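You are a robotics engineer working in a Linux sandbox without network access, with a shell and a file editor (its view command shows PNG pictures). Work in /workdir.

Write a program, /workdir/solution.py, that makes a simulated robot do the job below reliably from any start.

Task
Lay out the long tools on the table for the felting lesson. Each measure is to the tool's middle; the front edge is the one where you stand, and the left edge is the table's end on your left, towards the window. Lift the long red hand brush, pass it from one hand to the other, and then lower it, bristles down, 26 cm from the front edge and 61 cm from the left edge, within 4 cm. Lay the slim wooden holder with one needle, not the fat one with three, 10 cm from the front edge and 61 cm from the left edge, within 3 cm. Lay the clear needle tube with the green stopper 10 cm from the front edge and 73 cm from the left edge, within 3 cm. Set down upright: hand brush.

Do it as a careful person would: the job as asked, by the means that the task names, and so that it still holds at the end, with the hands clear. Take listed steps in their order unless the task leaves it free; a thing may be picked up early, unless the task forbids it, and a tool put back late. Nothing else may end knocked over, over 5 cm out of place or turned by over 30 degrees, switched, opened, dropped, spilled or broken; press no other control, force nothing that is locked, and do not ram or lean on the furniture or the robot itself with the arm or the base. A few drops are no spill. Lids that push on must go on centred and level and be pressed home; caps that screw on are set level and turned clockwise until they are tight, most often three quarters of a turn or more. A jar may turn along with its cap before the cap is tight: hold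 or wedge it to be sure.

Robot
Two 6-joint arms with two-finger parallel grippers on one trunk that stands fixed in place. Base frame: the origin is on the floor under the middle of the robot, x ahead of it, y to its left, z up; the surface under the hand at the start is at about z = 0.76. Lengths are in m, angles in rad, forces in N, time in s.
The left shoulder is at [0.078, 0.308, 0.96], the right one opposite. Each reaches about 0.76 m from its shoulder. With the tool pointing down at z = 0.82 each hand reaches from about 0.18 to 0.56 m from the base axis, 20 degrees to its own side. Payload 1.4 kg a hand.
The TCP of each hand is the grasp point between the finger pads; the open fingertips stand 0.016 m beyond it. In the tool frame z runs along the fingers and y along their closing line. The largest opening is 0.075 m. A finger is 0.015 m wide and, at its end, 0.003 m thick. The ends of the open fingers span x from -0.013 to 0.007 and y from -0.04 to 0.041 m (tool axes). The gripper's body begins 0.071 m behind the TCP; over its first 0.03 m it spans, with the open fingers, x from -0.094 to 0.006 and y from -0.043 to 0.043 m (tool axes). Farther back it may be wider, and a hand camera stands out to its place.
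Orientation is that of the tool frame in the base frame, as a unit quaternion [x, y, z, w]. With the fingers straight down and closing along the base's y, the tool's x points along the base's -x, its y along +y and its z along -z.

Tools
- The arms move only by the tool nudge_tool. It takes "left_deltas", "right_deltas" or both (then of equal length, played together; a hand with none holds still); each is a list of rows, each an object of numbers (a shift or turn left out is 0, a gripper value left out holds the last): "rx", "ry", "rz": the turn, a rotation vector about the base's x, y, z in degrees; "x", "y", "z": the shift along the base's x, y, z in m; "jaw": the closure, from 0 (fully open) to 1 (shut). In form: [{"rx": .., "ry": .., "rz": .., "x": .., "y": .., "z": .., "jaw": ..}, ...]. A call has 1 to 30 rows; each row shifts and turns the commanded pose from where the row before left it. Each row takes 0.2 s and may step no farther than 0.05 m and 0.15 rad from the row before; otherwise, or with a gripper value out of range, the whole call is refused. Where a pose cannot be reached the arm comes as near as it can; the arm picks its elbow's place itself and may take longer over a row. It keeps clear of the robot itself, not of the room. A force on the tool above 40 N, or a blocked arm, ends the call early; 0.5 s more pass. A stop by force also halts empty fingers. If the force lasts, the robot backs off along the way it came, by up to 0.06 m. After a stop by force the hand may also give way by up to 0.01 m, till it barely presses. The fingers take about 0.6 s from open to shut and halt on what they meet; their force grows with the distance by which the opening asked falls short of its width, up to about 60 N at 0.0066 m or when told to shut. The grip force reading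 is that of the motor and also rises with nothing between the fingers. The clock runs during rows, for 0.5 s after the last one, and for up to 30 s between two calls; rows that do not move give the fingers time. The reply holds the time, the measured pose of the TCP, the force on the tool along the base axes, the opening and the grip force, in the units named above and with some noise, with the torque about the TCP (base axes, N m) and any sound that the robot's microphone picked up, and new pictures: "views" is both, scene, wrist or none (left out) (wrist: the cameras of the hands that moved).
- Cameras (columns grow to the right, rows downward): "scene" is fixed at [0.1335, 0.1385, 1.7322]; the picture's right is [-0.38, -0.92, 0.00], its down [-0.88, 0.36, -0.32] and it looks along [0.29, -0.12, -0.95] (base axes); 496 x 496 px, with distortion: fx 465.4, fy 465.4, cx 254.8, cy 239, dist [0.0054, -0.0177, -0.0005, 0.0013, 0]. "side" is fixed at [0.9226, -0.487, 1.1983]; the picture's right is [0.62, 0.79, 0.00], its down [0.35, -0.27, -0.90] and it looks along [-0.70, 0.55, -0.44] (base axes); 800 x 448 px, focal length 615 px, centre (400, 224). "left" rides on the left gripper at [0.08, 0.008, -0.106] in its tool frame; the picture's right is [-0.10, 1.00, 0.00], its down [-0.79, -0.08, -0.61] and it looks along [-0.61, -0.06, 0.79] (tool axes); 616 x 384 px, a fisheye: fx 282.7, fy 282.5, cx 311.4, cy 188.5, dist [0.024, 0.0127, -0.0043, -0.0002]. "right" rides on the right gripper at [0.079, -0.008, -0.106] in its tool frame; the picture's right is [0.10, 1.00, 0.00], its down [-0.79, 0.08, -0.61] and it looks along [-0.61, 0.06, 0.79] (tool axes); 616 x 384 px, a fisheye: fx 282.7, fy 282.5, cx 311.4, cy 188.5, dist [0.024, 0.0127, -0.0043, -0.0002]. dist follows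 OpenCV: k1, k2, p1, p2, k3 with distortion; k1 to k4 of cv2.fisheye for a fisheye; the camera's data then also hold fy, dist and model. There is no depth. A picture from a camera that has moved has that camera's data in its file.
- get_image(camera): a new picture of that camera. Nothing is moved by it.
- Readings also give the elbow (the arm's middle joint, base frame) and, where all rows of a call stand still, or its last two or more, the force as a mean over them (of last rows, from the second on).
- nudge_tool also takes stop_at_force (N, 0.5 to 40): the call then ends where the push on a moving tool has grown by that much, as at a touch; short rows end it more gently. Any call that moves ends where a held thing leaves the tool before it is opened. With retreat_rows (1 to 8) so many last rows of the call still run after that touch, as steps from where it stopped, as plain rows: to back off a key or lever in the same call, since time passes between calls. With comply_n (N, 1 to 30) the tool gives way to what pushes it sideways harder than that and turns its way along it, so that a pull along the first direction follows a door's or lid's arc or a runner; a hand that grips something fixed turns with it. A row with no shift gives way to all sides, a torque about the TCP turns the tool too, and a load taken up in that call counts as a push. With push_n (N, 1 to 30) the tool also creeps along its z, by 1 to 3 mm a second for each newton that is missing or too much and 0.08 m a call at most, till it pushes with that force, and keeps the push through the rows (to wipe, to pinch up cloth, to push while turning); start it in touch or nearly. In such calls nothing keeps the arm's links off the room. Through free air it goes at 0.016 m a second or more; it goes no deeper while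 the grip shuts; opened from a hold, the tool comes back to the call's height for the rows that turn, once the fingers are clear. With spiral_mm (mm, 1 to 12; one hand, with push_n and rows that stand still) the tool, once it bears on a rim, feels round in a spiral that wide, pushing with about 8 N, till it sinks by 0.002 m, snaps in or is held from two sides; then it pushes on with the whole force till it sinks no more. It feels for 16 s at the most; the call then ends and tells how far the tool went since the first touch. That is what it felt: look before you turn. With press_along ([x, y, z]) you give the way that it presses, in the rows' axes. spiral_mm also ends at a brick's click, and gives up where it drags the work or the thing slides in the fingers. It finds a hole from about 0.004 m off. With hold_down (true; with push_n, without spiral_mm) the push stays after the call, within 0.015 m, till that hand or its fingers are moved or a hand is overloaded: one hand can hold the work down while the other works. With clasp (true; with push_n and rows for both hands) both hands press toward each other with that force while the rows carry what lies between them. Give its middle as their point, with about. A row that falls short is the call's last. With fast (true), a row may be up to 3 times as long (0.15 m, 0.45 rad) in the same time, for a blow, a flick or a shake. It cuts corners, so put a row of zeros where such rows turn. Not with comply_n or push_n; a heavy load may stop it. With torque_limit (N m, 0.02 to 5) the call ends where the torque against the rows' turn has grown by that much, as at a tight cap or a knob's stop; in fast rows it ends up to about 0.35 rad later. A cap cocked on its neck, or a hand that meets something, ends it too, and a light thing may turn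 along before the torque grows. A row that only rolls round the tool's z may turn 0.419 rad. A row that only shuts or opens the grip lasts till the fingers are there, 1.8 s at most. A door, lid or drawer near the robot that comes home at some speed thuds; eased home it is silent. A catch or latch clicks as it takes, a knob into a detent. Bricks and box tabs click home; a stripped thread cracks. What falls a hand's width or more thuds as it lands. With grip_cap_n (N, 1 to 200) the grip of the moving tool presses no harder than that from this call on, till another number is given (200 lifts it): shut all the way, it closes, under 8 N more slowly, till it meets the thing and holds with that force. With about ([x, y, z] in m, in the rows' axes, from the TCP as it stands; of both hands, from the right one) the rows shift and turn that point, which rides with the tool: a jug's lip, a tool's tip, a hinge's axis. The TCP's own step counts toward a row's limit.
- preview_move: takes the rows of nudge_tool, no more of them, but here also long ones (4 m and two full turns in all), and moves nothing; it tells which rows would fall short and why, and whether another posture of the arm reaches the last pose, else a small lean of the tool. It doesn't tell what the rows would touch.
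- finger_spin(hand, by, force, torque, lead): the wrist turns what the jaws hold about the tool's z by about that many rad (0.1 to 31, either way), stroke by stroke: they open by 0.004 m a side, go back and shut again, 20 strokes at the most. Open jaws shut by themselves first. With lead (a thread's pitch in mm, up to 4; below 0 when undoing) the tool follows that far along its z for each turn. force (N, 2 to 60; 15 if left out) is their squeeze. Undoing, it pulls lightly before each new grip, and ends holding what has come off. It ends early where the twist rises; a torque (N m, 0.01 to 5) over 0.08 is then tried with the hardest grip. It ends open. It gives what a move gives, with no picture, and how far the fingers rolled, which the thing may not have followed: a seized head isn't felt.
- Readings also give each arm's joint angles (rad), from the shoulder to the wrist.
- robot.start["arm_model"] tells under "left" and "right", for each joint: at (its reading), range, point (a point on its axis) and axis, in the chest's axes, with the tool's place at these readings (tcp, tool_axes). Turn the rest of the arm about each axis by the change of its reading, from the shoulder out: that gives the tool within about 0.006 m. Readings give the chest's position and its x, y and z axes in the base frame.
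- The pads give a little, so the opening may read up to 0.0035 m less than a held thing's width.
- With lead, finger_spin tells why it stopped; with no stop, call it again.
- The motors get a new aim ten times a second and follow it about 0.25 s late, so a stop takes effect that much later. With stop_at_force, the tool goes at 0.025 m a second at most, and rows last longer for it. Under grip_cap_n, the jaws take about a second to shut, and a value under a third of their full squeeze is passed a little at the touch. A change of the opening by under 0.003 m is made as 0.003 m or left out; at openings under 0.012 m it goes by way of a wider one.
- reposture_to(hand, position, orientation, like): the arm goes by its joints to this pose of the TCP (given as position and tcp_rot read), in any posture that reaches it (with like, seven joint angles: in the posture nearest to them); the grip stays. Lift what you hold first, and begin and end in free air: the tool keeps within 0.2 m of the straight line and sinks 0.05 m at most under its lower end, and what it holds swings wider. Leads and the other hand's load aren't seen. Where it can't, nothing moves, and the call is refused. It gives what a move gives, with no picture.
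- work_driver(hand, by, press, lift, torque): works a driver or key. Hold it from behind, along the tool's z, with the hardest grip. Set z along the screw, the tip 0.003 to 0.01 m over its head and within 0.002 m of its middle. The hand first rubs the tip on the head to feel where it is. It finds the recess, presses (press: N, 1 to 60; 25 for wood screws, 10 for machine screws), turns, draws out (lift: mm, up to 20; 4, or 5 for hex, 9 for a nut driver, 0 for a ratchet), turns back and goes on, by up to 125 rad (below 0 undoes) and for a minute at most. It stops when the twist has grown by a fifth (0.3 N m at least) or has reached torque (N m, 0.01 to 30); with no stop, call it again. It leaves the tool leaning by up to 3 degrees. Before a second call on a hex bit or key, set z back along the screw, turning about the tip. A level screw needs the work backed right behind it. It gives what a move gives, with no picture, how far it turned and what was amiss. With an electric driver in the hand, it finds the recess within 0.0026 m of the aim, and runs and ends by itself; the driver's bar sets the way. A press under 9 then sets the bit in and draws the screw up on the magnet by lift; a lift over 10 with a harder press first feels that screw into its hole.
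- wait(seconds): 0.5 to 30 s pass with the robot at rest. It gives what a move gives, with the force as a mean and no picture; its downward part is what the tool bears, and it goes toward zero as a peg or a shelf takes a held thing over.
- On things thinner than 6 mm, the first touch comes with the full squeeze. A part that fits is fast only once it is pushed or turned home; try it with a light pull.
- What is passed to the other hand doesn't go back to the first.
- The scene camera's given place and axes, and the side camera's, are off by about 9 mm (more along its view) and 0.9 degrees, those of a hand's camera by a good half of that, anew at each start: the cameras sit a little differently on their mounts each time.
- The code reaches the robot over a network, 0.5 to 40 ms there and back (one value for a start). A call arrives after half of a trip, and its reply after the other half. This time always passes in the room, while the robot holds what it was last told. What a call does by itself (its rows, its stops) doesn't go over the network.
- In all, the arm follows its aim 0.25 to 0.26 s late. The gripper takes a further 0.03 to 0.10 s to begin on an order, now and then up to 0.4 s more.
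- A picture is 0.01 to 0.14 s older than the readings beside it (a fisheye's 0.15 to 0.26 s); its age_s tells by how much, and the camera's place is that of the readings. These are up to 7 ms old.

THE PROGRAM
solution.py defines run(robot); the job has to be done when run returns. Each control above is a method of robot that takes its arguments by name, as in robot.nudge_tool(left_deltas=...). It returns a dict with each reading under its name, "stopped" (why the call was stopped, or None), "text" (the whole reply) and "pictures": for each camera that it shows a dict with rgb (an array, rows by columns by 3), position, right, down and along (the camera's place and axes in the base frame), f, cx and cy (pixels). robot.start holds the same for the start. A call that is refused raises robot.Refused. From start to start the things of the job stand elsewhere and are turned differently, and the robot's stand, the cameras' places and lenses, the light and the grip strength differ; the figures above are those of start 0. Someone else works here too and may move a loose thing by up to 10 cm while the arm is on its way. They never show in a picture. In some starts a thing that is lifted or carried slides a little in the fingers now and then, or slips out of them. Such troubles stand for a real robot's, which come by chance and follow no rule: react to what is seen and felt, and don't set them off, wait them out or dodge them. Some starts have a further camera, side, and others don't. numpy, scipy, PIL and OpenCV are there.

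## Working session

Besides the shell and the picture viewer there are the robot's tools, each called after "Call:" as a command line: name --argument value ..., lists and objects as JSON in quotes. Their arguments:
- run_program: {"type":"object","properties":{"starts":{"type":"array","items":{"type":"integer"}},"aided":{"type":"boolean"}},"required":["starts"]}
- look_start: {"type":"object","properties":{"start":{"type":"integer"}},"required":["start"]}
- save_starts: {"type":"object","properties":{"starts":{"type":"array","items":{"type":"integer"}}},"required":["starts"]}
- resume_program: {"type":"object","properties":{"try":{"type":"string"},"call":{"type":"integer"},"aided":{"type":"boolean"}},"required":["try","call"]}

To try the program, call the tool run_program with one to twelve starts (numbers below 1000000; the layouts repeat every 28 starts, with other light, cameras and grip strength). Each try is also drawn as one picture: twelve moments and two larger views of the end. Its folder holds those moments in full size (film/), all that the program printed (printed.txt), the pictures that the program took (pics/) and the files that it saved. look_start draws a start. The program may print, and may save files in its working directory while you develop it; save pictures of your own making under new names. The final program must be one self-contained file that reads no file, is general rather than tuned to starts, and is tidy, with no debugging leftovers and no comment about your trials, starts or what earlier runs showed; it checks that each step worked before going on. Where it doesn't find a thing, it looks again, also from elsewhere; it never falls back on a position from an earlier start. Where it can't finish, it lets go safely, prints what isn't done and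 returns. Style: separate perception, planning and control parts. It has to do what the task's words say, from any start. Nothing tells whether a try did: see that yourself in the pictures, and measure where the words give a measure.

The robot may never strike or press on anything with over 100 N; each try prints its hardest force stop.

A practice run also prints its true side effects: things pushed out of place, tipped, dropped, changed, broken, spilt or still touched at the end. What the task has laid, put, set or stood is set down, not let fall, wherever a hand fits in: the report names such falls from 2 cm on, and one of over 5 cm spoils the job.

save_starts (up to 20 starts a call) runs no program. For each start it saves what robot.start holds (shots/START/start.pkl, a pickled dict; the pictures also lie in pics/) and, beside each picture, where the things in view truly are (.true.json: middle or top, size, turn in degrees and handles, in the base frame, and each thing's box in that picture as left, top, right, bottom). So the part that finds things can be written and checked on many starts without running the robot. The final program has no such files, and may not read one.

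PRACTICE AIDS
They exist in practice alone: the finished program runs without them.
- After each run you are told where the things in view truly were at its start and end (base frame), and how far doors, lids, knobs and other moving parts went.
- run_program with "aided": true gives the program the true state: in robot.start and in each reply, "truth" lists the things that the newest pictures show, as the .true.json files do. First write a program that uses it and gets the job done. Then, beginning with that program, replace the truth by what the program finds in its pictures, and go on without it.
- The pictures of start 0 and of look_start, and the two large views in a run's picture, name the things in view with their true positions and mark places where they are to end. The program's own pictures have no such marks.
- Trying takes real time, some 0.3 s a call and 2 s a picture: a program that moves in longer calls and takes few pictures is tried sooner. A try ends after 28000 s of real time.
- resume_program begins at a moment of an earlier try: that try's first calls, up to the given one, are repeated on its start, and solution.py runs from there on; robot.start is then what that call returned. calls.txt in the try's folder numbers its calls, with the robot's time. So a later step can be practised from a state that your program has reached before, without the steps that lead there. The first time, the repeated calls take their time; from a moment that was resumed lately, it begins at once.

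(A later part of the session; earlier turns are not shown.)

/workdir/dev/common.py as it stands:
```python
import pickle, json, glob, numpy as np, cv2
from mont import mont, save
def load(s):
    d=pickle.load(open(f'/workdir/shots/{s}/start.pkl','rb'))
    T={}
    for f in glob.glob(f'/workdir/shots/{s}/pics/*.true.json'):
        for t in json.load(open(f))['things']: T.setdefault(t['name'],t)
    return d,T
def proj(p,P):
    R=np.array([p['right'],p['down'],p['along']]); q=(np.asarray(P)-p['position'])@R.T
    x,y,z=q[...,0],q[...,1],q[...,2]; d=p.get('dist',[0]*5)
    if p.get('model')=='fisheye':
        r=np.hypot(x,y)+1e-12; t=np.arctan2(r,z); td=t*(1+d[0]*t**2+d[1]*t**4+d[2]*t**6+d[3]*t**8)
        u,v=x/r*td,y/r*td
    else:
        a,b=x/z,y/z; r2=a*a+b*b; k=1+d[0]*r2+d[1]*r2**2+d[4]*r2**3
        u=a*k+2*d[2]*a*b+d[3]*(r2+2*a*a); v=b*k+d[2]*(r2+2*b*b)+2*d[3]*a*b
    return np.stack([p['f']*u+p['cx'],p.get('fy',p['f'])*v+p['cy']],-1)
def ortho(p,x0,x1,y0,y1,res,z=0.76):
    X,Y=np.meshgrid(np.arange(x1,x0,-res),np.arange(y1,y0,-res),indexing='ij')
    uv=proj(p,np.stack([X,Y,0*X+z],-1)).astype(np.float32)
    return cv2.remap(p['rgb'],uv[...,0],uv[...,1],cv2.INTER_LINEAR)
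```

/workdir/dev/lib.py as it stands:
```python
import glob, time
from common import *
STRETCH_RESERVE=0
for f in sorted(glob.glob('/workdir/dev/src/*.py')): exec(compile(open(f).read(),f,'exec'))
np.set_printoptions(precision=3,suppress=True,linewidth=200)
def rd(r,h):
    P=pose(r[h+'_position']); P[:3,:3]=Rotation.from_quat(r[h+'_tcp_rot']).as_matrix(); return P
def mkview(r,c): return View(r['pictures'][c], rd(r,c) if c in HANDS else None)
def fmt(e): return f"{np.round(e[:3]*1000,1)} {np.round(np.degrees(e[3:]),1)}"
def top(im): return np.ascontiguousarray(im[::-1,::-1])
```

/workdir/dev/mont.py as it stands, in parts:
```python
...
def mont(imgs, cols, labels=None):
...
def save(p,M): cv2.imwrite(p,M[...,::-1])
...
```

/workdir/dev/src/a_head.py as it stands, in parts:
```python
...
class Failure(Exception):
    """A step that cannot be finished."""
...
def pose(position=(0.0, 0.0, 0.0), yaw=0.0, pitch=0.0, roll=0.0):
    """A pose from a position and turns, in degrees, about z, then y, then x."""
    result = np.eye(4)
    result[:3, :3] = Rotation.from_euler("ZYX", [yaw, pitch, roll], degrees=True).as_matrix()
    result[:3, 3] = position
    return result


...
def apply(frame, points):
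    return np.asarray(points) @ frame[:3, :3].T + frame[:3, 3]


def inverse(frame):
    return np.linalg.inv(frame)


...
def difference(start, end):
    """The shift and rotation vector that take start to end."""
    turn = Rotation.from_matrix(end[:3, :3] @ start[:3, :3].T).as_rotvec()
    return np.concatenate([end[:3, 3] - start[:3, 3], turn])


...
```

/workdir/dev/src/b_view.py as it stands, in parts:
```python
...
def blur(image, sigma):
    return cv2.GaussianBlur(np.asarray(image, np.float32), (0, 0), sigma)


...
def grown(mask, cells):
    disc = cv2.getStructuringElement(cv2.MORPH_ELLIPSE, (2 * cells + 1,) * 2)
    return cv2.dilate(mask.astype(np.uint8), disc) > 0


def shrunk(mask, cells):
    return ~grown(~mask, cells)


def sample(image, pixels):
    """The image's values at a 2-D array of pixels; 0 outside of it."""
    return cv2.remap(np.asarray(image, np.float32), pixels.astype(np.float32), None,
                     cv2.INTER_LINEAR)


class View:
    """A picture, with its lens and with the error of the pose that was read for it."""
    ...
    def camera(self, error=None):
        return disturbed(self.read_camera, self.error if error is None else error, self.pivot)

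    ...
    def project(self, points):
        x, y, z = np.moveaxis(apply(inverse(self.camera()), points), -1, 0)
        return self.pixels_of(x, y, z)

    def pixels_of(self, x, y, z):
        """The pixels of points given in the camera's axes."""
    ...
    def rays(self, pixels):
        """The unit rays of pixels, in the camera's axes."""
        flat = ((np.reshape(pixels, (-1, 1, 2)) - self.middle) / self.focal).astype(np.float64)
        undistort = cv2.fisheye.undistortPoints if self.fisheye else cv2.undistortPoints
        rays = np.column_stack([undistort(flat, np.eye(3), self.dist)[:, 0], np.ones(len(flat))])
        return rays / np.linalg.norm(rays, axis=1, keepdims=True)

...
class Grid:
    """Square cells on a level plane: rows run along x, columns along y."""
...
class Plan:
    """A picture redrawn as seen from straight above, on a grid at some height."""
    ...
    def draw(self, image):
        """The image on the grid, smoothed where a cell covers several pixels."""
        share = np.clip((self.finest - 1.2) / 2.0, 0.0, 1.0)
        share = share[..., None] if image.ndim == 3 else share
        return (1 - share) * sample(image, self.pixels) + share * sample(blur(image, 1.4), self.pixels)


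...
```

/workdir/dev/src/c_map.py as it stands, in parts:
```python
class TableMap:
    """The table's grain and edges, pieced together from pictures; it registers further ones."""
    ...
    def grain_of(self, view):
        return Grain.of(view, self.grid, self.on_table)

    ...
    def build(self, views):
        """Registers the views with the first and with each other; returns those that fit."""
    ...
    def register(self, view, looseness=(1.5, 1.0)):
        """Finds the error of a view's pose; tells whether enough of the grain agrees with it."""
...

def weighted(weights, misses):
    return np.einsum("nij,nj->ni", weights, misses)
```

View /workdir/dev/m1.png

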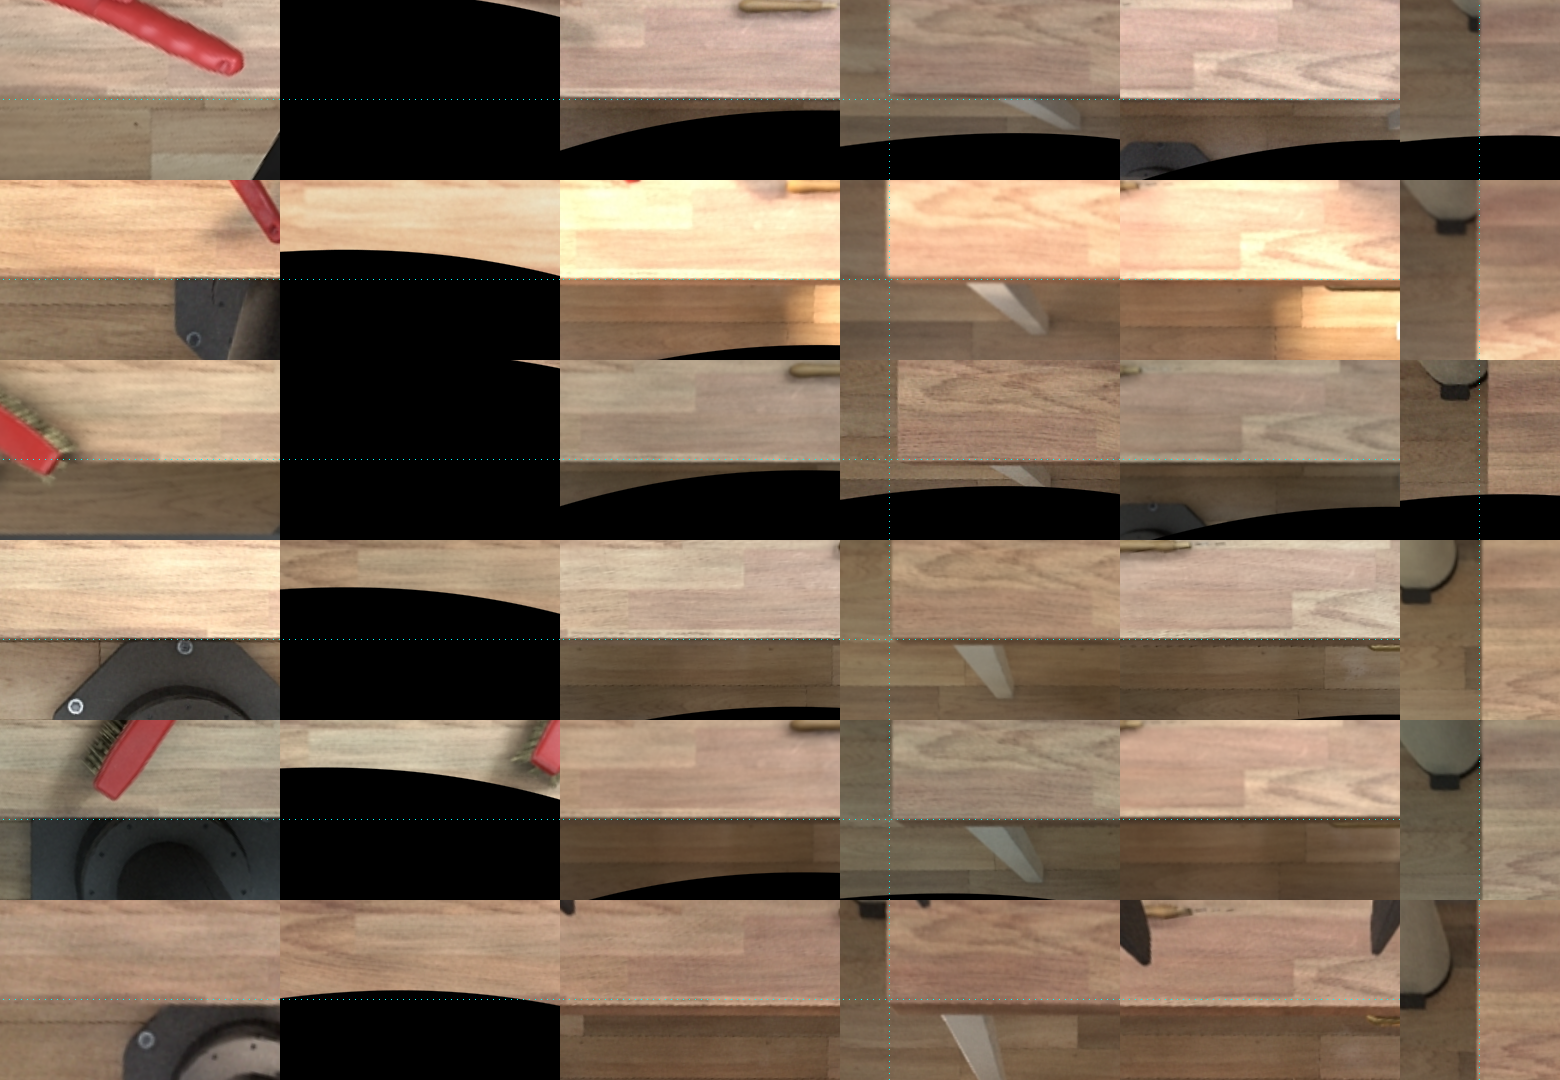

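```bash
cd /workdir/dev; python3 - <<'E'
s=open('src/c_map.py').read()
s=s.replace('''

def weighted(weights''','''
    def find_corner(self, views):
        """The pose of the table's front left corner (x into the table, y off its left end)."""
        points = self.grid.points()
        slopes = np.zeros((2,) + self.grid.shape, np.float32)
        for view in views:
            plan = Plan(view, self.grid)
            usable = shrunk(plan.seen & (plan.sharpness > 0.2), 4)
            light = blur(plan.draw(view.colours.light), 1.2)
            slopes += np.clip(np.gradient(light), -0.05, 0.05) * usable
        front, skew = self.strongest_line(slopes[0], points[..., 0], points[..., 1],
                                          np.arange(-0.1, 0.1, 0.002))
        depth = points[..., 0] - front - skew * points[..., 1]
        strip = (depth > 0.01) & (depth < 0.28) & (points[..., 1] > 0.3)
        left, _ = self.strongest_line(-slopes[1] * strip, points[..., 1], depth - 0.14,
                                      -skew + np.arange(-0.02, 0.021, 0.005))
        left += 0.14 * skew
        corner = pose((front + skew * left, left, TABLE_Z), -np.degrees(np.arctan(skew)))
        inside = apply(inverse(corner), points)
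        self.on_table = (inside[..., 0] > 0.002) & (inside[..., 1] < -0.002)
        return corner

    @staticmethod
    def strongest_line(slope, across, along, skews):
        """The line across = offset + skew * along on which the brightness steps up the most."""
        cells = np.nonzero(slope)
        best = (0.0, 0.0, 0.0)
        for skew in skews:
            bins = np.maximum((across[cells] - skew * along[cells]) / CELL + 0.5, 0.0).astype(int)
            sums = ndimage.gaussian_filter1d(np.bincount(bins, slope[cells], minlength=1), 0.8)
            best = max(best, (sums.max(), sums.argmax() * CELL, skew))
        if best[0] < EDGE_EVIDENCE:
            raise Failure("the table's edges are not in view")
        print(round(best[0],1),end=' ')
        return best[1:]


def weighted(weights''')
s="EDGE_EVIDENCE = 1.0\n\n\n"+s
open('src/c_map.py','w').write(s)
E
cat > t6.py <<'E'
from lib import *
import sys
from multiprocessing import Pool
def job(key):
    kind,s=key
    d,T=load(s); c=T['craft table']['top']; true=pose((c[0]-0.49,c[1]+0.76,0.76))
    if kind=='shot': R=[(d,c) for c in ('scene','right','left')]
    else:
        L=pickle.load(open(f'../runs/004_start{s}/log.pkl','rb'))
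        R=[(L[1][2],'scene')]+[(L[i][2],h) for i in (3,2,1) for h in HANDS]
    V=[mkview(*r) for r in R]
    M=TableMap(); P=M.build(V)
    try: C=M.find_corner(P)
    except Failure as e: print(key,e,len(P)); return None
    if kind=='run':
        for i in (4,5,6):
            for h in HANDS:
                v=mkview(L[i][2],h)
                if M.register(v): V.append(v); R.append((L[i][2],h))
    e=difference(true,C); print(key,len(P),fmt(e),flush=True)
    return key,T,C,true,[(r[1],v.camera(),{k:x for k,x in r[0]['pictures'][r[1]].items()},v.read_tool,v.error) for r,v in zip(R,V) if v.registered]
if __name__=='__main__':
    cv2.setNumThreads(1)
    out=Pool(2).map(job,[('shot',s) for s in range(40)]+[('run',s) for s in (3,6,15,22,24,11)],1)
    pickle.dump([o for o in out if o],open('reg.pkl','wb'))
E
OMP_NUM_THREADS=1 python3 t6.py
```

```text
82.1 6.5 ('shot', 1) 3 [ 0.7 -0.7  0. ] [ 0.   0.  -0.1]
89.1 6.1 ('shot', 0) 3 [  0.4 -13.9   0. ] [ 0.   0.  -0.2]
93.7 6.0 ('shot', 2) 3 [-14.5  -6.7   0. ] [0.  0.  0.9]
74.8 1.4 ('shot', 3) 3 [   7.9 -358.5    0. ] [ 0.   0.  -0.8]
94.8 5.3 ('shot', 4) 3 [  5.8 167.9   0. ] [ 0.   0.  -0.6]
81.4 5.6 ('shot', 5) 3 [-12.8  -6.6   0. ] [0.  0.  0.5]
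96.6 5.3 ('shot', 6) 3 [ -5.9 -11.3   0. ] [0.  0.  0.3]
63.4 2.4 ('shot', 7) 3 [  -3.  -214.4    0. ] [0.  0.  0.6]
72.8 6.4 ('shot', 8) 3 [-3.7 -3.5  0. ] [0.  0.  0.8]
74.0 5.7 ('shot', 9) 3 [0.1 1.4 0. ] [0.  0.  0.2]
79.0 7.2 ('shot', 10) 3 [-0.6  4.6  0. ] [ 0.   0.  -0.2]
64.2 5.3 ('shot', 11) 3 [-2.8  2.3  0. ] [ 0.   0.  -0.1]
92.5 5.1 ('shot', 12) 3 [2.4 2.4 0. ] [0.  0.  0.2]
83.0 6.6 ('shot', 13) 3 [ 0.4 -1.4  0. ] [0.  0.  0.6]
82.0 11.0 ('shot', 14) 3 [ 0.7 -2.7  0. ] [ 0.   0.  -0.3]
80.0 5.9 ('shot', 16) 3 [ -4.2 142.    0. ] [0.  0.  0.8]
54.7 ('shot', 15) the table's edges are not in view 3
57.0 6.5 ('shot', 17) 3 [  4.  -10.1   0. ] [ 0.   0.  -0.6]
99.0 5.8 ('shot', 18) 3 [-1.3 11.1  0. ] [ 0.   0.  -0.2]
74.6 6.8 ('shot', 19) 3 [1.  1.5 0. ] [ 0.  0. -0.]
78.4 5.7 ('shot', 20) 3 [1.  4.5 0. ] [ 0.  0. -0.]
62.5 5.3 ('shot', 21) 3 [-0.9  6.9  0. ] [0.  0.  0.5]
72.1 5.3 ('shot', 22) 3 [ 2.5 -1.   0. ] [ 0.  0. -0.]
83.4 6.6 ('shot', 23) 3 [-3.3 -0.3  0. ] [0.  0.  0.1]
86.2 8.4 ('shot', 24) 3 [1.4 2.4 0. ] [0.  0.  0.2]
88.2 7.7 ('shot', 25) 3 [ 3.6 -0.9  0. ] [ 0.   0.  -0.2]
93.5 5.3 ('shot', 27) 3 [8.8 4.1 0. ] [ 0.   0.  -0.5]
64.5 6.4 ('shot', 26) 3 [ 2.1 -7.7  0. ] [ 0.   0.  -0.3]
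73.2 5.6 ('shot', 28) 3 [ 3.4 -4.9  0. ] [ 0.   0.  -0.2]
87.3 6.1 ('shot', 29) 3 [-0.5 -5.5  0. ] [ 0.  0. -0.]
95.6 13.2 ('shot', 30) 3 [-5.8 -7.7  0. ] [0.  0.  0.7]
64.5 1.5 ('shot', 31) 3 [  -5.9 -361.1    0. ] [0.  0.  0.2]
103.8 11.6 ('shot', 33) 3 [ -4.1 -10.8   0. ] [0.  0.  0.3]
88.2 4.7 ('shot', 32) 3 [-2.5 -4.5  0. ] [ 0.  0. -0.]
52.0 6.6 ('shot', 35) 3 [-1.1 -9.6  0. ] [0.  0.  0.2]
87.8 2.7 ('shot', 34) 3 [-14.2  -5.    0. ] [0.  0.  0.8]
83.1 6.0 ('shot', 37) 3 [  4.1 161.8   0. ] [ 0.   0.  -0.3]
71.3 6.3 ('shot', 36) 3 [2.3 0.3 0. ] [ 0.   0.  -0.1]
84.2 4.0 ('shot', 38) 3 [-9.   2.3  0. ] [0.  0.  0.7]
75.0 5.6 ('shot', 39) 3 [ 7.8 -3.8  0. ] [ 0.   0.  -0.7]
112.3 12.7 ('run', 3) 7 [7.3 0.3 0. ] [ 0.   0.  -0.3]
134.8 16.7 ('run', 6) 7 [5.2 3.6 0. ] [ 0.   0.  -0.2]
98.1 14.0 ('run', 15) 7 [-1.5 -9.   0. ] [ 0.  0. -0.]
129.6 18.2 ('run', 22) 7 [ 1.  -2.5  0. ] [ 0.  0. -0.]
141.5 13.3 ('run', 24) 7 [ 1.2 -3.3  0. ] [0.  0.  0.1]
121.2 18.1 ('run', 11) 7 [-4.3  2.3  0. ] [ 0.   0.  -0.1]
```

```bash
cd /workdir/dev; python3 - <<'E'
s=open('src/c_map.py').read()
s=s.replace('''        front, skew = self.strongest_line(''','''        agreement = self.agreement(views)
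        for axis, inward in ((0, 14), (1, -14)):
            inner, outer = np.roll(agreement, -inward, axis), np.roll(agreement, inward, axis)
            slopes[axis] *= np.clip(inner - outer, 0.0, 0.5)
        front, skew = self.strongest_line(''')
s=s.replace('''    @staticmethod
    def strongest_line''','''    def agreement(self, views):
        """How alike the views' grain is, cell by cell: high on the table, nil off it."""
        patterns = np.array([self.grain_of(view).pattern for view in views])
        count = (patterns != 0).sum(0)
        products = patterns.sum(0) ** 2 - (patterns ** 2).sum(0)
        return blur(products, 7.0) / (blur(count * (count - 1), 7.0) + 0.5)

    @staticmethod
    def strongest_line''')
open('src/c_map.py','w').write(s)
E
sed -i "s/\[('shot',s) for s in range(40)\]+//; s/reg.pkl/reg2.pkl/" t6.py; OMP_NUM_THREADS=1 python3 t6.py
cat > t7.py <<'E'
from lib import *
# true-frame views + colour class overlay
R=pickle.load(open('reg.pkl','rb'))
ims=[]
for key,T,C,true,vs in R:
    if key in [('shot',6),('shot',24),('shot',22),('shot',7)]:
        for cam,P,pic,rt,e in vs[:2]:
            v=View(pic,rt); c=v.colours; o=pic['rgb'].copy()
            o[c.wood]=o[c.wood]*0.6+np.array([0,0,100]); o[c.red]=(255,0,255); o[c.green]=(0,255,0); o[c.dark]=(0,90,90)
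            ims.append(cv2.resize(o,None,fx=384/o.shape[0],fy=384/o.shape[0]))
save('m1.png',np.vstack([np.hstack(ims[i:i+4]) for i in (0,4)]))
E
python3 t7.py
```

```text
21.1 3.4 ('run', 3) 7 [5.8 1.8 0. ] [ 0.   0.  -0.3]
27.9 4.8 ('run', 6) 7 [1. 3. 0.] [ 0.  0. -0.]
11.2 3.3 ('run', 15) 7 [-3.  -7.5  0. ] [ 0.  0. -0.]
13.1 6.0 ('run', 22) 7 [-0.5 -2.5  0. ] [ 0.  0. -0.]
24.0 3.3 ('run', 24) 7 [-0.3 -1.8  0. ] [0.  0.  0.1]
29.8 6.1 ('run', 11) 7 [-5.8  2.3  0. ] [ 0.   0.  -0.1]
```

View /workdir/dev/m1.png

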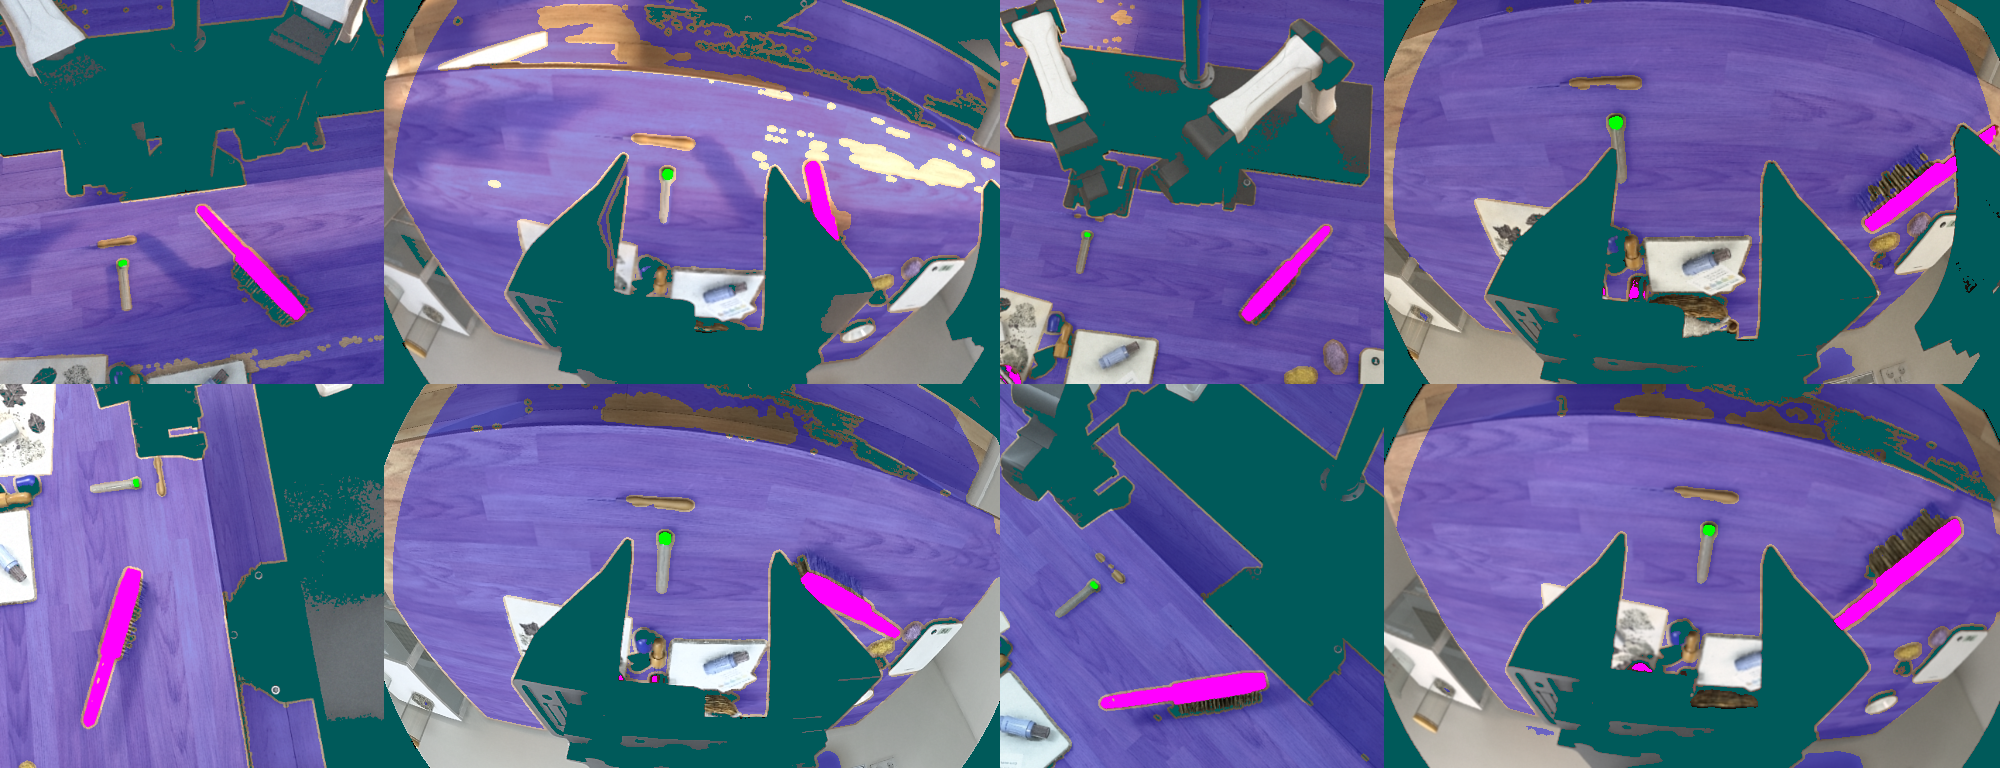

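```bash
cd /workdir/dev; cat > t8.py <<'E'
from lib import *
R=[r for r in pickle.load(open('reg.pkl','rb')) if r[0][0]=='shot']+pickle.load(open('reg2.pkl','rb'))
X,Y,Z=np.meshgrid(np.arange(-0.16,0.16,0.002),np.arange(-0.03,0.0301,0.002),np.arange(0.02,0.095,0.002),indexing='ij')
P=np.stack([X,Y,Z],-1); red=np.zeros(X.shape); n=np.zeros(X.shape)
for key,T,C,true,vs in R:
    if gap(C,true)[0]>0.02: continue
    b=T['hand brush']; B=C@inverse(true)@pose((*b['centre'][:2],0.76),b['yaw'])
    for cam,Pc,pic,rt,e in vs:
        v=View(pic,rt); v.error=e; c=v.colours
        px=v.project(apply(B,P)).reshape(len(X),-1,2)
        r=sample(c.red,px).reshape(X.shape); w=sample(c.inside&(c.red|~grown(c.dark,1)),px).reshape(X.shape)
        w*=1/np.linalg.norm(Pc[:3,3]-B[:3,3])
        red+=r*w; n+=w
f=red/n; np.save('carve.npy',f)
u=lambda a: cv2.applyColorMap(cv2.resize(np.clip((a-0.5)*2*255,0,255).astype(np.uint8),None,fx=8,fy=8,interpolation=cv2.INTER_NEAREST),cv2.COLORMAP_JET)[...,::-1]
save('m1.png',np.vstack([u(f.max(1).T[::-1]),u(f.max(2).T)]))
for i in range(6,len(X)-4,5):
    m=f[i]>0.78
    if m.any(): print(round(X[i,0,0],3),'y',Y[i][m].min().round(3),Y[i][m].max().round(3),'z',Z[i][m].min().round(3),Z[i][m].max().round(3))
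E
python3 t8.py
```

```text
-0.138 y 0.0 0.002 z 0.066 0.066
-0.128 y -0.008 0.008 z 0.056 0.074
-0.118 y -0.008 0.008 z 0.054 0.074
-0.108 y -0.008 0.01 z 0.052 0.074
-0.098 y -0.008 0.01 z 0.052 0.074
-0.088 y -0.008 0.01 z 0.05 0.074
-0.078 y -0.008 0.01 z 0.05 0.074
-0.068 y -0.008 0.01 z 0.048 0.072
-0.058 y -0.008 0.01 z 0.048 0.072
-0.048 y -0.008 0.01 z 0.048 0.072
-0.038 y -0.01 0.01 z 0.046 0.072
-0.028 y -0.01 0.01 z 0.044 0.07
-0.018 y -0.014 0.014 z 0.04 0.07
-0.008 y -0.016 0.016 z 0.036 0.07
0.002 y -0.016 0.016 z 0.032 0.068
0.012 y -0.016 0.016 z 0.032 0.068
0.022 y -0.016 0.016 z 0.032 0.068
0.032 y -0.016 0.016 z 0.032 0.068
0.042 y -0.016 0.016 z 0.03 0.068
0.052 y -0.016 0.016 z 0.032 0.068
0.062 y -0.016 0.016 z 0.032 0.068
0.072 y -0.016 0.016 z 0.032 0.068
0.082 y -0.016 0.016 z 0.032 0.068
0.092 y -0.016 0.016 z 0.032 0.066
0.102 y -0.016 0.016 z 0.032 0.066
0.112 y -0.014 0.016 z 0.032 0.066
0.122 y -0.014 0.014 z 0.034 0.064
0.132 y -0.012 0.012 z 0.036 0.06
```

View /workdir/dev/m1.png

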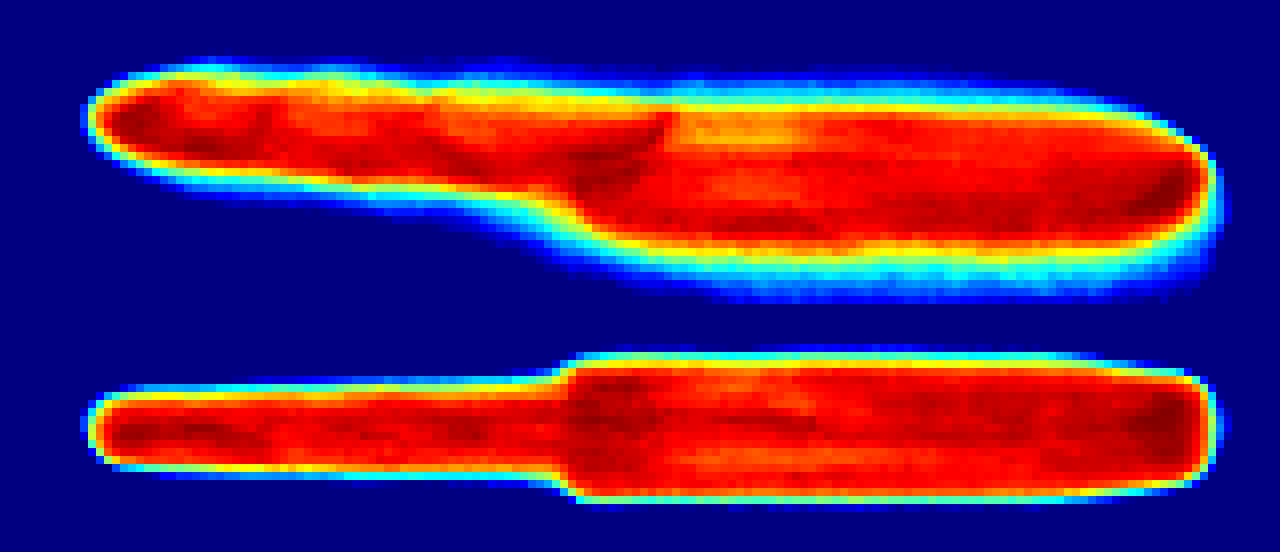

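```bash
cd /workdir/dev; cat > t9.py <<'E'
from lib import *
R=[r for r in pickle.load(open('reg.pkl','rb')) if r[0][0]=='shot']+pickle.load(open('reg2.pkl','rb'))
def rbox(x,y,z,hx,hy,hz,r):
    q=np.stack(np.broadcast_arrays(np.abs(x)-hx+r,np.abs(y)-hy+r,np.abs(z)-hz+r),-1)
    return np.linalg.norm(np.maximum(q,0),axis=-1)+np.minimum(q.max(-1),0)-r
names='hx0 hx1 hw hwend hz hh hr gx0 gx1 gw0 gw1 gz0 gz1 gh0 gh1 gr hzend'.split()
p0=np.array([-0.018,0.142,0.018,0.013,0.05,0.009,0.004,-0.142,0.008,0.01,0.011,0.068,0.058,0.009,0.009,0.008,0.05])
def sdf(P,p):
    x,y,z=P[...,0],P[...,1],P[...,2]
    a=rbox(x-(p[0]+p[1])/2,y,z-np.interp(x,p[:2],[p[4],p[16]]),(p[1]-p[0])/2,np.interp(x,[0.095,p[1]],p[2:4]),p[5],p[6])
    b=rbox(x-(p[7]+p[8])/2,y,z-np.interp(x,p[7:9],p[11:13]),(p[8]-p[7])/2,np.interp(x,p[7:9],p[9:11]),np.interp(x,p[7:9],p[13:15]),p[15])
    return np.minimum(a,b)
def outline(v):
    c=v.colours; red=c.red
    out=[]
    for ax in (0,1):
        for sg in (1,-1):
            e=red&~np.roll(red,sg,ax); ok=np.roll((c.brightness>-0.7)&(c.redness+c.yellowness>-0.25)&~red&c.inside,3*sg,ax)
            e[:3]=0;e[-3:]=0;e[:,:3]=0;e[:,-3:]=0
            px=np.argwhere(e&ok).astype(float); px[:,ax]-=0.5*sg; out.append(px[:,::-1])
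    return np.vstack(out)
S=[]
for key,T,C,true,vs in R:
    if gap(C,true)[0]>0.02: continue
    b=T['hand brush']; B=C@inverse(true)@pose((*b['centre'][:2],0.76),b['yaw'])
    O=[];D=[]
    for cam,Pc,pic,rt,e in vs:
        v=View(pic,rt); v.error=e; px=outline(v)
        if len(px)<10: continue
        px=px[::max(1,len(px)//70)]
        F=inverse(B)@v.camera(); d=v.rays(px)@F[:3,:3].T; O.append(np.tile(F[:3,3],(len(d),1))); D.append(d)
    S.append([np.vstack(O),np.vstack(D),np.zeros(3),key])
def near(O,D,p):
    t=np.linspace(0.05,1.4,271)[None]; q=O[:,None]+t[...,None]*D[:,None]
    t=t[0][sdf(q,p).argmin(1)][:,None]+np.linspace(-0.006,0.006,13); q=O[:,None]+t[...,None]*D[:,None]
    return q[np.arange(len(q)),sdf(q,p).argmin(1)]
mv=lambda e: pose((e[0],e[1],0),e[2]*400)
p=p0.copy()
for it in range(6):
    Q=[]
    for s in S:
        F=mv(s[2]); q=near(apply(F,s[0]),s[1]@F[:3,:3].T,p); q=apply(inverse(F),q[sdf(q,p)<0.015])
        s[2]=least_squares(lambda e: np.r_[sdf(apply(mv(e),q),p),e*0.5],s[2],loss='cauchy',f_scale=0.001).x
        Q.append(apply(mv(s[2]),q))
    Q=np.vstack(Q)
    p=least_squares(lambda p: np.r_[sdf(Q,p),(p-p0)*0.3],p,loss='cauchy',f_scale=0.001).x
    print(np.median(np.abs(sdf(Q,p))))
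print(dict(zip(names,np.round(p,4).tolist())))
E=np.array([s[2] for s in S]); print(E.mean(0)*1000,E.std(0)*1000); print([(s[3],np.round(s[2]*1000)) for s in S if s[3][0]=='run'])
E
python3 t9.py; python3 - <<'E'
import pickle,cv2,numpy as np
a=pickle.load(open('/workdir/shots/3/start.pkl','rb'))['pictures']['side']['rgb'][265:400,355:625]
b=pickle.load(open('/workdir/shots/5/start.pkl','rb'))['pictures']['side']['rgb'][275:410+38,350:520]
cv2.imwrite('/workdir/dev/m1.png',cv2.resize(a,None,fx=4,fy=4,interpolation=cv2.INTER_CUBIC)[...,::-1])
E
```

```text
0.000639410253920036
0.0005702610765541292
0.0005765686594949122
0.000516011230627868
0.0005432425480341209
0.0005298351888179224
{'hx0': -0.0195, 'hx1': 0.1413, 'hw': 0.017, 'hwend': 0.0127, 'hz': 0.0519, 'hh': 0.005, 'hr': -0.0026, 'gx0': -0.1377, 'gx1': 0.0079, 'gw0': 0.0093, 'gw1': 0.0123, 'gz0': 0.067, 'gz1': 0.0596, 'gh0': 0.0045, 'gh1': 0.0077, 'gr': -0.0039, 'hzend': 0.0519}
[ 0.167 -0.588  0.05 ] [3.004 2.713 0.794]
[(('run', 3), array([-1.,  1., -0.])), (('run', 6), array([-0., -0.,  1.])), (('run', 15), array([4., 2., 0.])), (('run', 22), array([ 2.,  1., -0.])), (('run', 24), array([-1.,  1.,  0.])), (('run', 11), array([-1., -2.,  0.]))]
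```

View /workdir/dev/m1.png

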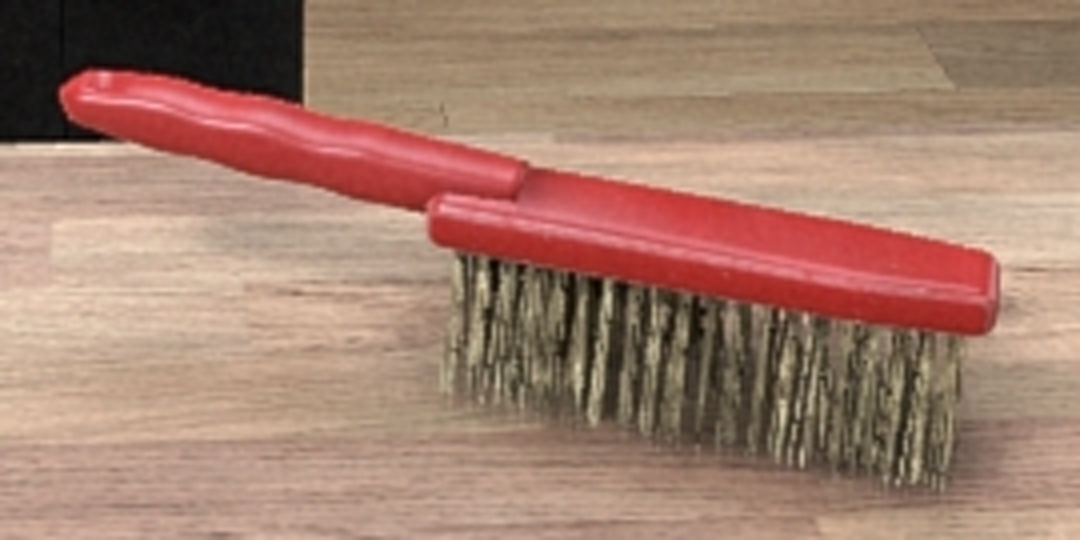

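```bash
cd /workdir/dev; sed -i 's/np.r_\[sdf(Q,p),(p-p0)\*0.3\]/np.r_[sdf(Q,p),(p-p0)*0.3,(p-p0)[[6,15]]*300]/; s/0.009,0.004,-0.142/0.009,0.003,-0.142/' t9.py; python3 t9.py | tail -4
cat > t10.py <<'E'
from lib import *
# fingertip pixels vs nominal
ims=[];E={h:[] for h in HANDS}
for s in range(40):
    d,T=load(s)
    for h in HANDS:
        v=mkview(d,h); F=v.read_tool
        cam=inverse(F)@v.read_camera
        tips=np.array([[-0.003,sg*0.039,0.016] for sg in(-1,1)])
        px=v.project(apply(F,tips))
        if s<6:
            for k,p in enumerate(px):
                o=cv2.resize(d['pictures'][h]['rgb'][int(p[1])-25:int(p[1])+35,int(p[0])-25:int(p[0])+25],None,fx=4,fy=4,interpolation=cv2.INTER_CUBIC)
                cv2.circle(o,(int((p[0]%1+25.5)*4),int((p[1]%1+25.5)*4)),3,(0,255,255),-1); ims.append(o)
        if s<8: print(s,h,cam[:3,3],Rotation.from_matrix(cam[:3,:3]).as_euler('YXZ',degrees=True),v.focal,v.middle,v.rgb.shape)
save('m1.png',mont(ims,8))
E
python3 t10.py
```

```text
0.0005851043807293304
{'hx0': -0.0176, 'hx1': 0.142, 'hw': 0.0175, 'hwend': 0.0132, 'hz': 0.0519, 'hh': 0.006, 'hr': 0.003, 'gx0': -0.1371, 'gx1': 0.0009, 'gw0': 0.0099, 'gw1': 0.0117, 'gz0': 0.0673, 'gz1': 0.0578, 'gh0': 0.0079, 'gh1': 0.0102, 'gr': 0.008, 'hzend': 0.052}
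[ 1.597 -0.609  0.041] [3.162 2.76  0.811]
[(('run', 3), array([ 1.,  1., -0.])), (('run', 6), array([ 1., -0.,  1.])), (('run', 15), array([3., 2., 0.])), (('run', 22), array([5., 1., 0.])), (('run', 24), array([1., 1., 1.])), (('run', 11), array([-1., -2.,  0.]))]
0 left [ 0.08   0.008 -0.105] [-37.607   3.461  94.472] [282.7 282.5] [311.4 188.5] (384, 616, 3)
0 right [ 0.079 -0.008 -0.106] [-37.547  -3.394  85.559] [282.7 282.5] [311.4 188.5] (384, 616, 3)
1 left [ 0.079  0.007 -0.105] [-37.591   3.465  94.519] [282.7 282.5] [311.4 188.5] (384, 616, 3)
1 right [ 0.079 -0.008 -0.106] [-37.637  -3.421  85.68 ] [282.7 282.5] [311.4 188.5] (384, 616, 3)
2 left [ 0.08   0.008 -0.106] [-37.639   3.453  94.349] [282.7 282.5] [311.4 188.5] (384, 616, 3)
2 right [ 0.08  -0.008 -0.106] [-37.647  -3.249  85.559] [282.7 282.5] [311.4 188.5] (384, 616, 3)
3 left [ 0.08   0.008 -0.105] [-37.722   3.375  94.373] [282.7 282.5] [311.4 188.5] (384, 616, 3)
3 right [ 0.08  -0.008 -0.107] [-37.68   -3.483  85.691] [282.7 282.5] [311.4 188.5] (384, 616, 3)
4 left [ 0.08   0.008 -0.106] [-37.547   3.401  94.454] [282.7 282.5] [311.4 188.5] (384, 616, 3)
4 right [ 0.08  -0.008 -0.106] [-37.575  -3.426  85.524] [282.7 282.5] [311.4 188.5] (384, 616, 3)
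5 left [ 0.079  0.007 -0.105] [-37.623   3.436  94.461] [282.7 282.5] [311.4 188.5] (384, 616, 3)
5 right [ 0.079 -0.008 -0.106] [-37.595  -3.428  85.721] [282.7 282.5] [311.4 188.5] (384, 616, 3)
6 left [ 0.08   0.008 -0.105] [-37.747   3.532  94.408] [282.7 282.5] [311.4 188.5] (384, 616, 3)
6 right [ 0.079 -0.008 -0.106] [-37.621  -3.387  85.711] [282.7 282.5] [311.4 188.5] (384, 616, 3)
7 left [ 0.08   0.008 -0.106] [-37.703   3.401  94.346] [282.7 282.5] [311.4 188.5] (384, 616, 3)
7 right [ 0.08  -0.008 -0.106] [-37.726  -3.39   85.524] [282.7 282.5] [311.4 188.5] (384, 616, 3)
```

View /workdir/dev/m1.png

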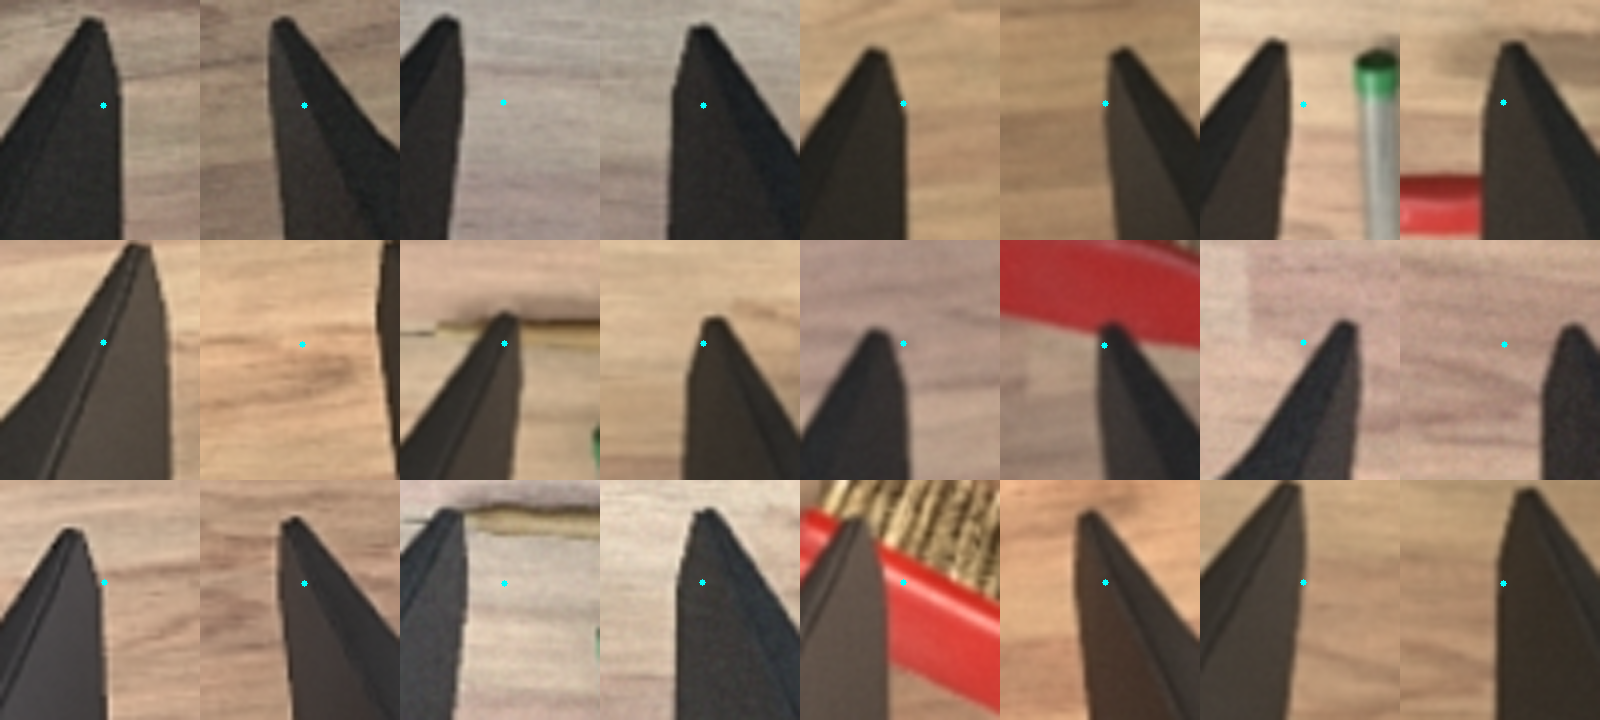

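```bash
cd /workdir/dev; cat > src/d_tips.py <<'E'
# ======================================================================================
# Perception: fingertips and tools
# ======================================================================================

OPEN_FINGERTIPS = np.array([[0.0055, -0.0390, 0.0150], [0.0055, 0.0390, 0.0150]])


def find_fingertips(views):
    """The pixels of the open fingertips: the top ends of what stays dark in all pictures."""
    brightness = np.mean([view.colours.brightness for view in views], 0)
    tips = []
    for column, row in views[0].pixels_of(*apply(tool_to_camera(views[0]), OPEN_FINGERTIPS).T):
        top, left = int(row) - 45, int(column) - 45
        window = brightness[top:top + 100, left:left + 90]
        finger, table = np.percentile(window[70:], 15), np.median(window[:20])
        level = np.log((np.exp(finger) + np.exp(table)) / 2)
        fine = cv2.resize(window, None, fx=4, fy=4, interpolation=cv2.INTER_LINEAR)
        labels, _ = ndimage.label(grown(shrunk(fine < level, 6), 6))
        counts = np.bincount(labels[-1], minlength=2)[1:]
        cells = np.argwhere(labels == 1 + np.argmax(counts))
        if table - finger < 0.4 or counts.max() == 0 or cells[:, 0].min() == 0:
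            return None
        end = cells[cells[:, 0] <= cells[:, 0].min() + 6]
        tips.append([left + (end[:, 1].mean() - 1.5) / 4, top + (end[:, 0].min() - 2.0) / 4])
    return np.array(tips)


def tool_to_camera(view):
    return inverse(view.read_camera) @ view.read_tool


def measure_mount(views):
    """How far a hand's camera sits from its given place (tool axes), or None if unclear."""
    tips = find_fingertips(views)
    if tips is None:
        return None
    frame = tool_to_camera(views[0])
    fit = least_squares(
        lambda shift: (views[0].pixels_of(*apply(frame, OPEN_FINGERTIPS - shift).T) - tips).ravel(),
        np.zeros(3))
    measure_mount.res=fit.fun
    return fit.x if np.abs(fit.fun).max() < 4.0 and np.abs(fit.x).max() < 0.022 else None

E
cat > t11.py <<'E'
from lib import *
E={h:[] for h in HANDS}
for s in range(40):
    d,T=load(s)
    for h in HANDS:
        m=measure_mount([mkview(d,h)])
        if m is None: print(s,h,'fail'); continue
        E[h].append(np.r_[m*1000,measure_mount.res])
for h in HANDS: print(h,np.median(E[h],0),np.mean(E[h],0),np.std(E[h],0))
for s in (3,6,15,22,24,11):
    L=pickle.load(open(f'../runs/004_start{s}/log.pkl','rb'))
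    for h in HANDS: print(s,h,measure_mount([mkview(L[i][2],h) for i in (1,2,3)])*1000,[np.round(m*1000,1) if (m:=measure_mount([mkview(L[i][2],h)])) is not None else None for i in (0,1,2,3)])
# colours of holder and tube
R=pickle.load(open('reg2.pkl','rb')); ims=[]
for key,T,C,true,vs in R:
    F=C@inverse(true); hp=apply(F,T['slim wooden needle holder']['centre'])
    for cam,Pc,pic,rt,e in [vs[k] for k in (0,2,10)]:
        v=View(pic,rt); v.error=e; g=Grid(hp[:2]-(0.03,0.11),hp[:2]+(0.16,0.06),0.001); p=Plan(v,g,0.766); c=v.colours
        u=lambda a: np.dstack([np.clip(128+a*300,0,255).astype(np.uint8)]*3)
        ims.append(np.hstack([top(p.draw(v.rgb).astype(np.uint8)),top(u(p.draw(c.yellowness))),top(u(p.draw(c.redness)))]))
save('m1.png',mont(ims,3))
E
python3 t11.py
```

```text
6 right fail
10 right fail
22 right fail
30 right fail
33 left fail
34 left fail
35 left fail
left [-1.685  0.548 -0.145  0.005  0.053 -0.003 -0.051] [-1.587  0.288 -0.045  0.014  0.131 -0.009 -0.127] [3.761 3.456 5.977 0.073 0.699 0.044 0.68 ]
right [-2.181  1.11   0.826 -0.004  0.069  0.007 -0.07 ] [-1.19   0.635 -0.011 -0.004  0.06   0.007 -0.062] [4.287 3.798 6.499 0.032 0.506 0.054 0.519]
3 left [1.979 0.382 4.674] [array([1.3, 0.5, 5.3]), array([1.4, 0.5, 5. ]), array([1.5, 0.2, 4.7]), array([ 2.4, -0.2,  3. ])]
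3 right [ 1.321 -6.343  3.467] [array([ 1.2, -6.7,  3.7]), array([ 1.4, -6.3,  3.7]), array([ 1.3, -6.7,  2. ]), array([ 1.6, -6.4,  3.4])]
6 left [ 1.719  0.068 -3.196] [array([ 1.4,  0.2, -3.6]), array([ 2.2, -0. , -3.7]), array([-11.5,  -7.1,  14.9]), None]
6 right [ 0.42  -1.943  0.452] [None, array([ 0.4, -1.9,  0.2]), array([ 0.8, -1.7,  0.7]), None]
15 left [-5.472  4.293  4.6  ] [array([-5.7,  4.6,  4.3]), array([-5.6,  4.4,  4.5]), array([-11. ,   0.4,  13.5]), array([-5.6,  4.6,  4.7])]
15 right [-2.153 -3.124 -4.911] [array([-2.3, -3. , -4.7]), array([-2.1, -3.1, -4.9]), array([-2. , -2.9, -4.7]), array([-2.2, -3. , -4.6])]
22 left [-2.202  0.817 -2.005] [array([-2.2,  0.6, -1.6]), array([-2.1,  0.9, -1.9]), None, array([-2.3,  1. , -1.9])]
22 right [ 0.712 -4.145  0.262] [None, array([ 1. , -3.8, -0.9]), array([ 0.8, -4.5,  0.8]), None]
24 left [ 0.923  2.552 -0.205] [array([ 0.8,  2.7, -0.1]), array([ 1.1,  2.5, -0.2]), None, array([ 0.7,  2.4, -0.2])]
24 right [-0.365 -0.33  -2.422] [array([-0.3, -0.5, -2.6]), array([-0.3, -0.3, -2.5]), array([-6.7,  3.9,  8.6]), None]
11 left [-4.17   0.673  7.37 ] [array([-4. ,  0.3,  7.1]), array([-4.2,  0.7,  7.4]), array([-3.9,  0.6,  7.3]), array([-4.3,  0.9,  7.1])]
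11 right [-5.86  -3.714 10.008] [array([-6. , -3.8,  9.9]), array([-5.8, -3.7, 10.2]), array([-5.9, -3.8, 10.1]), array([-6.2, -3.9, 10.3])]
```

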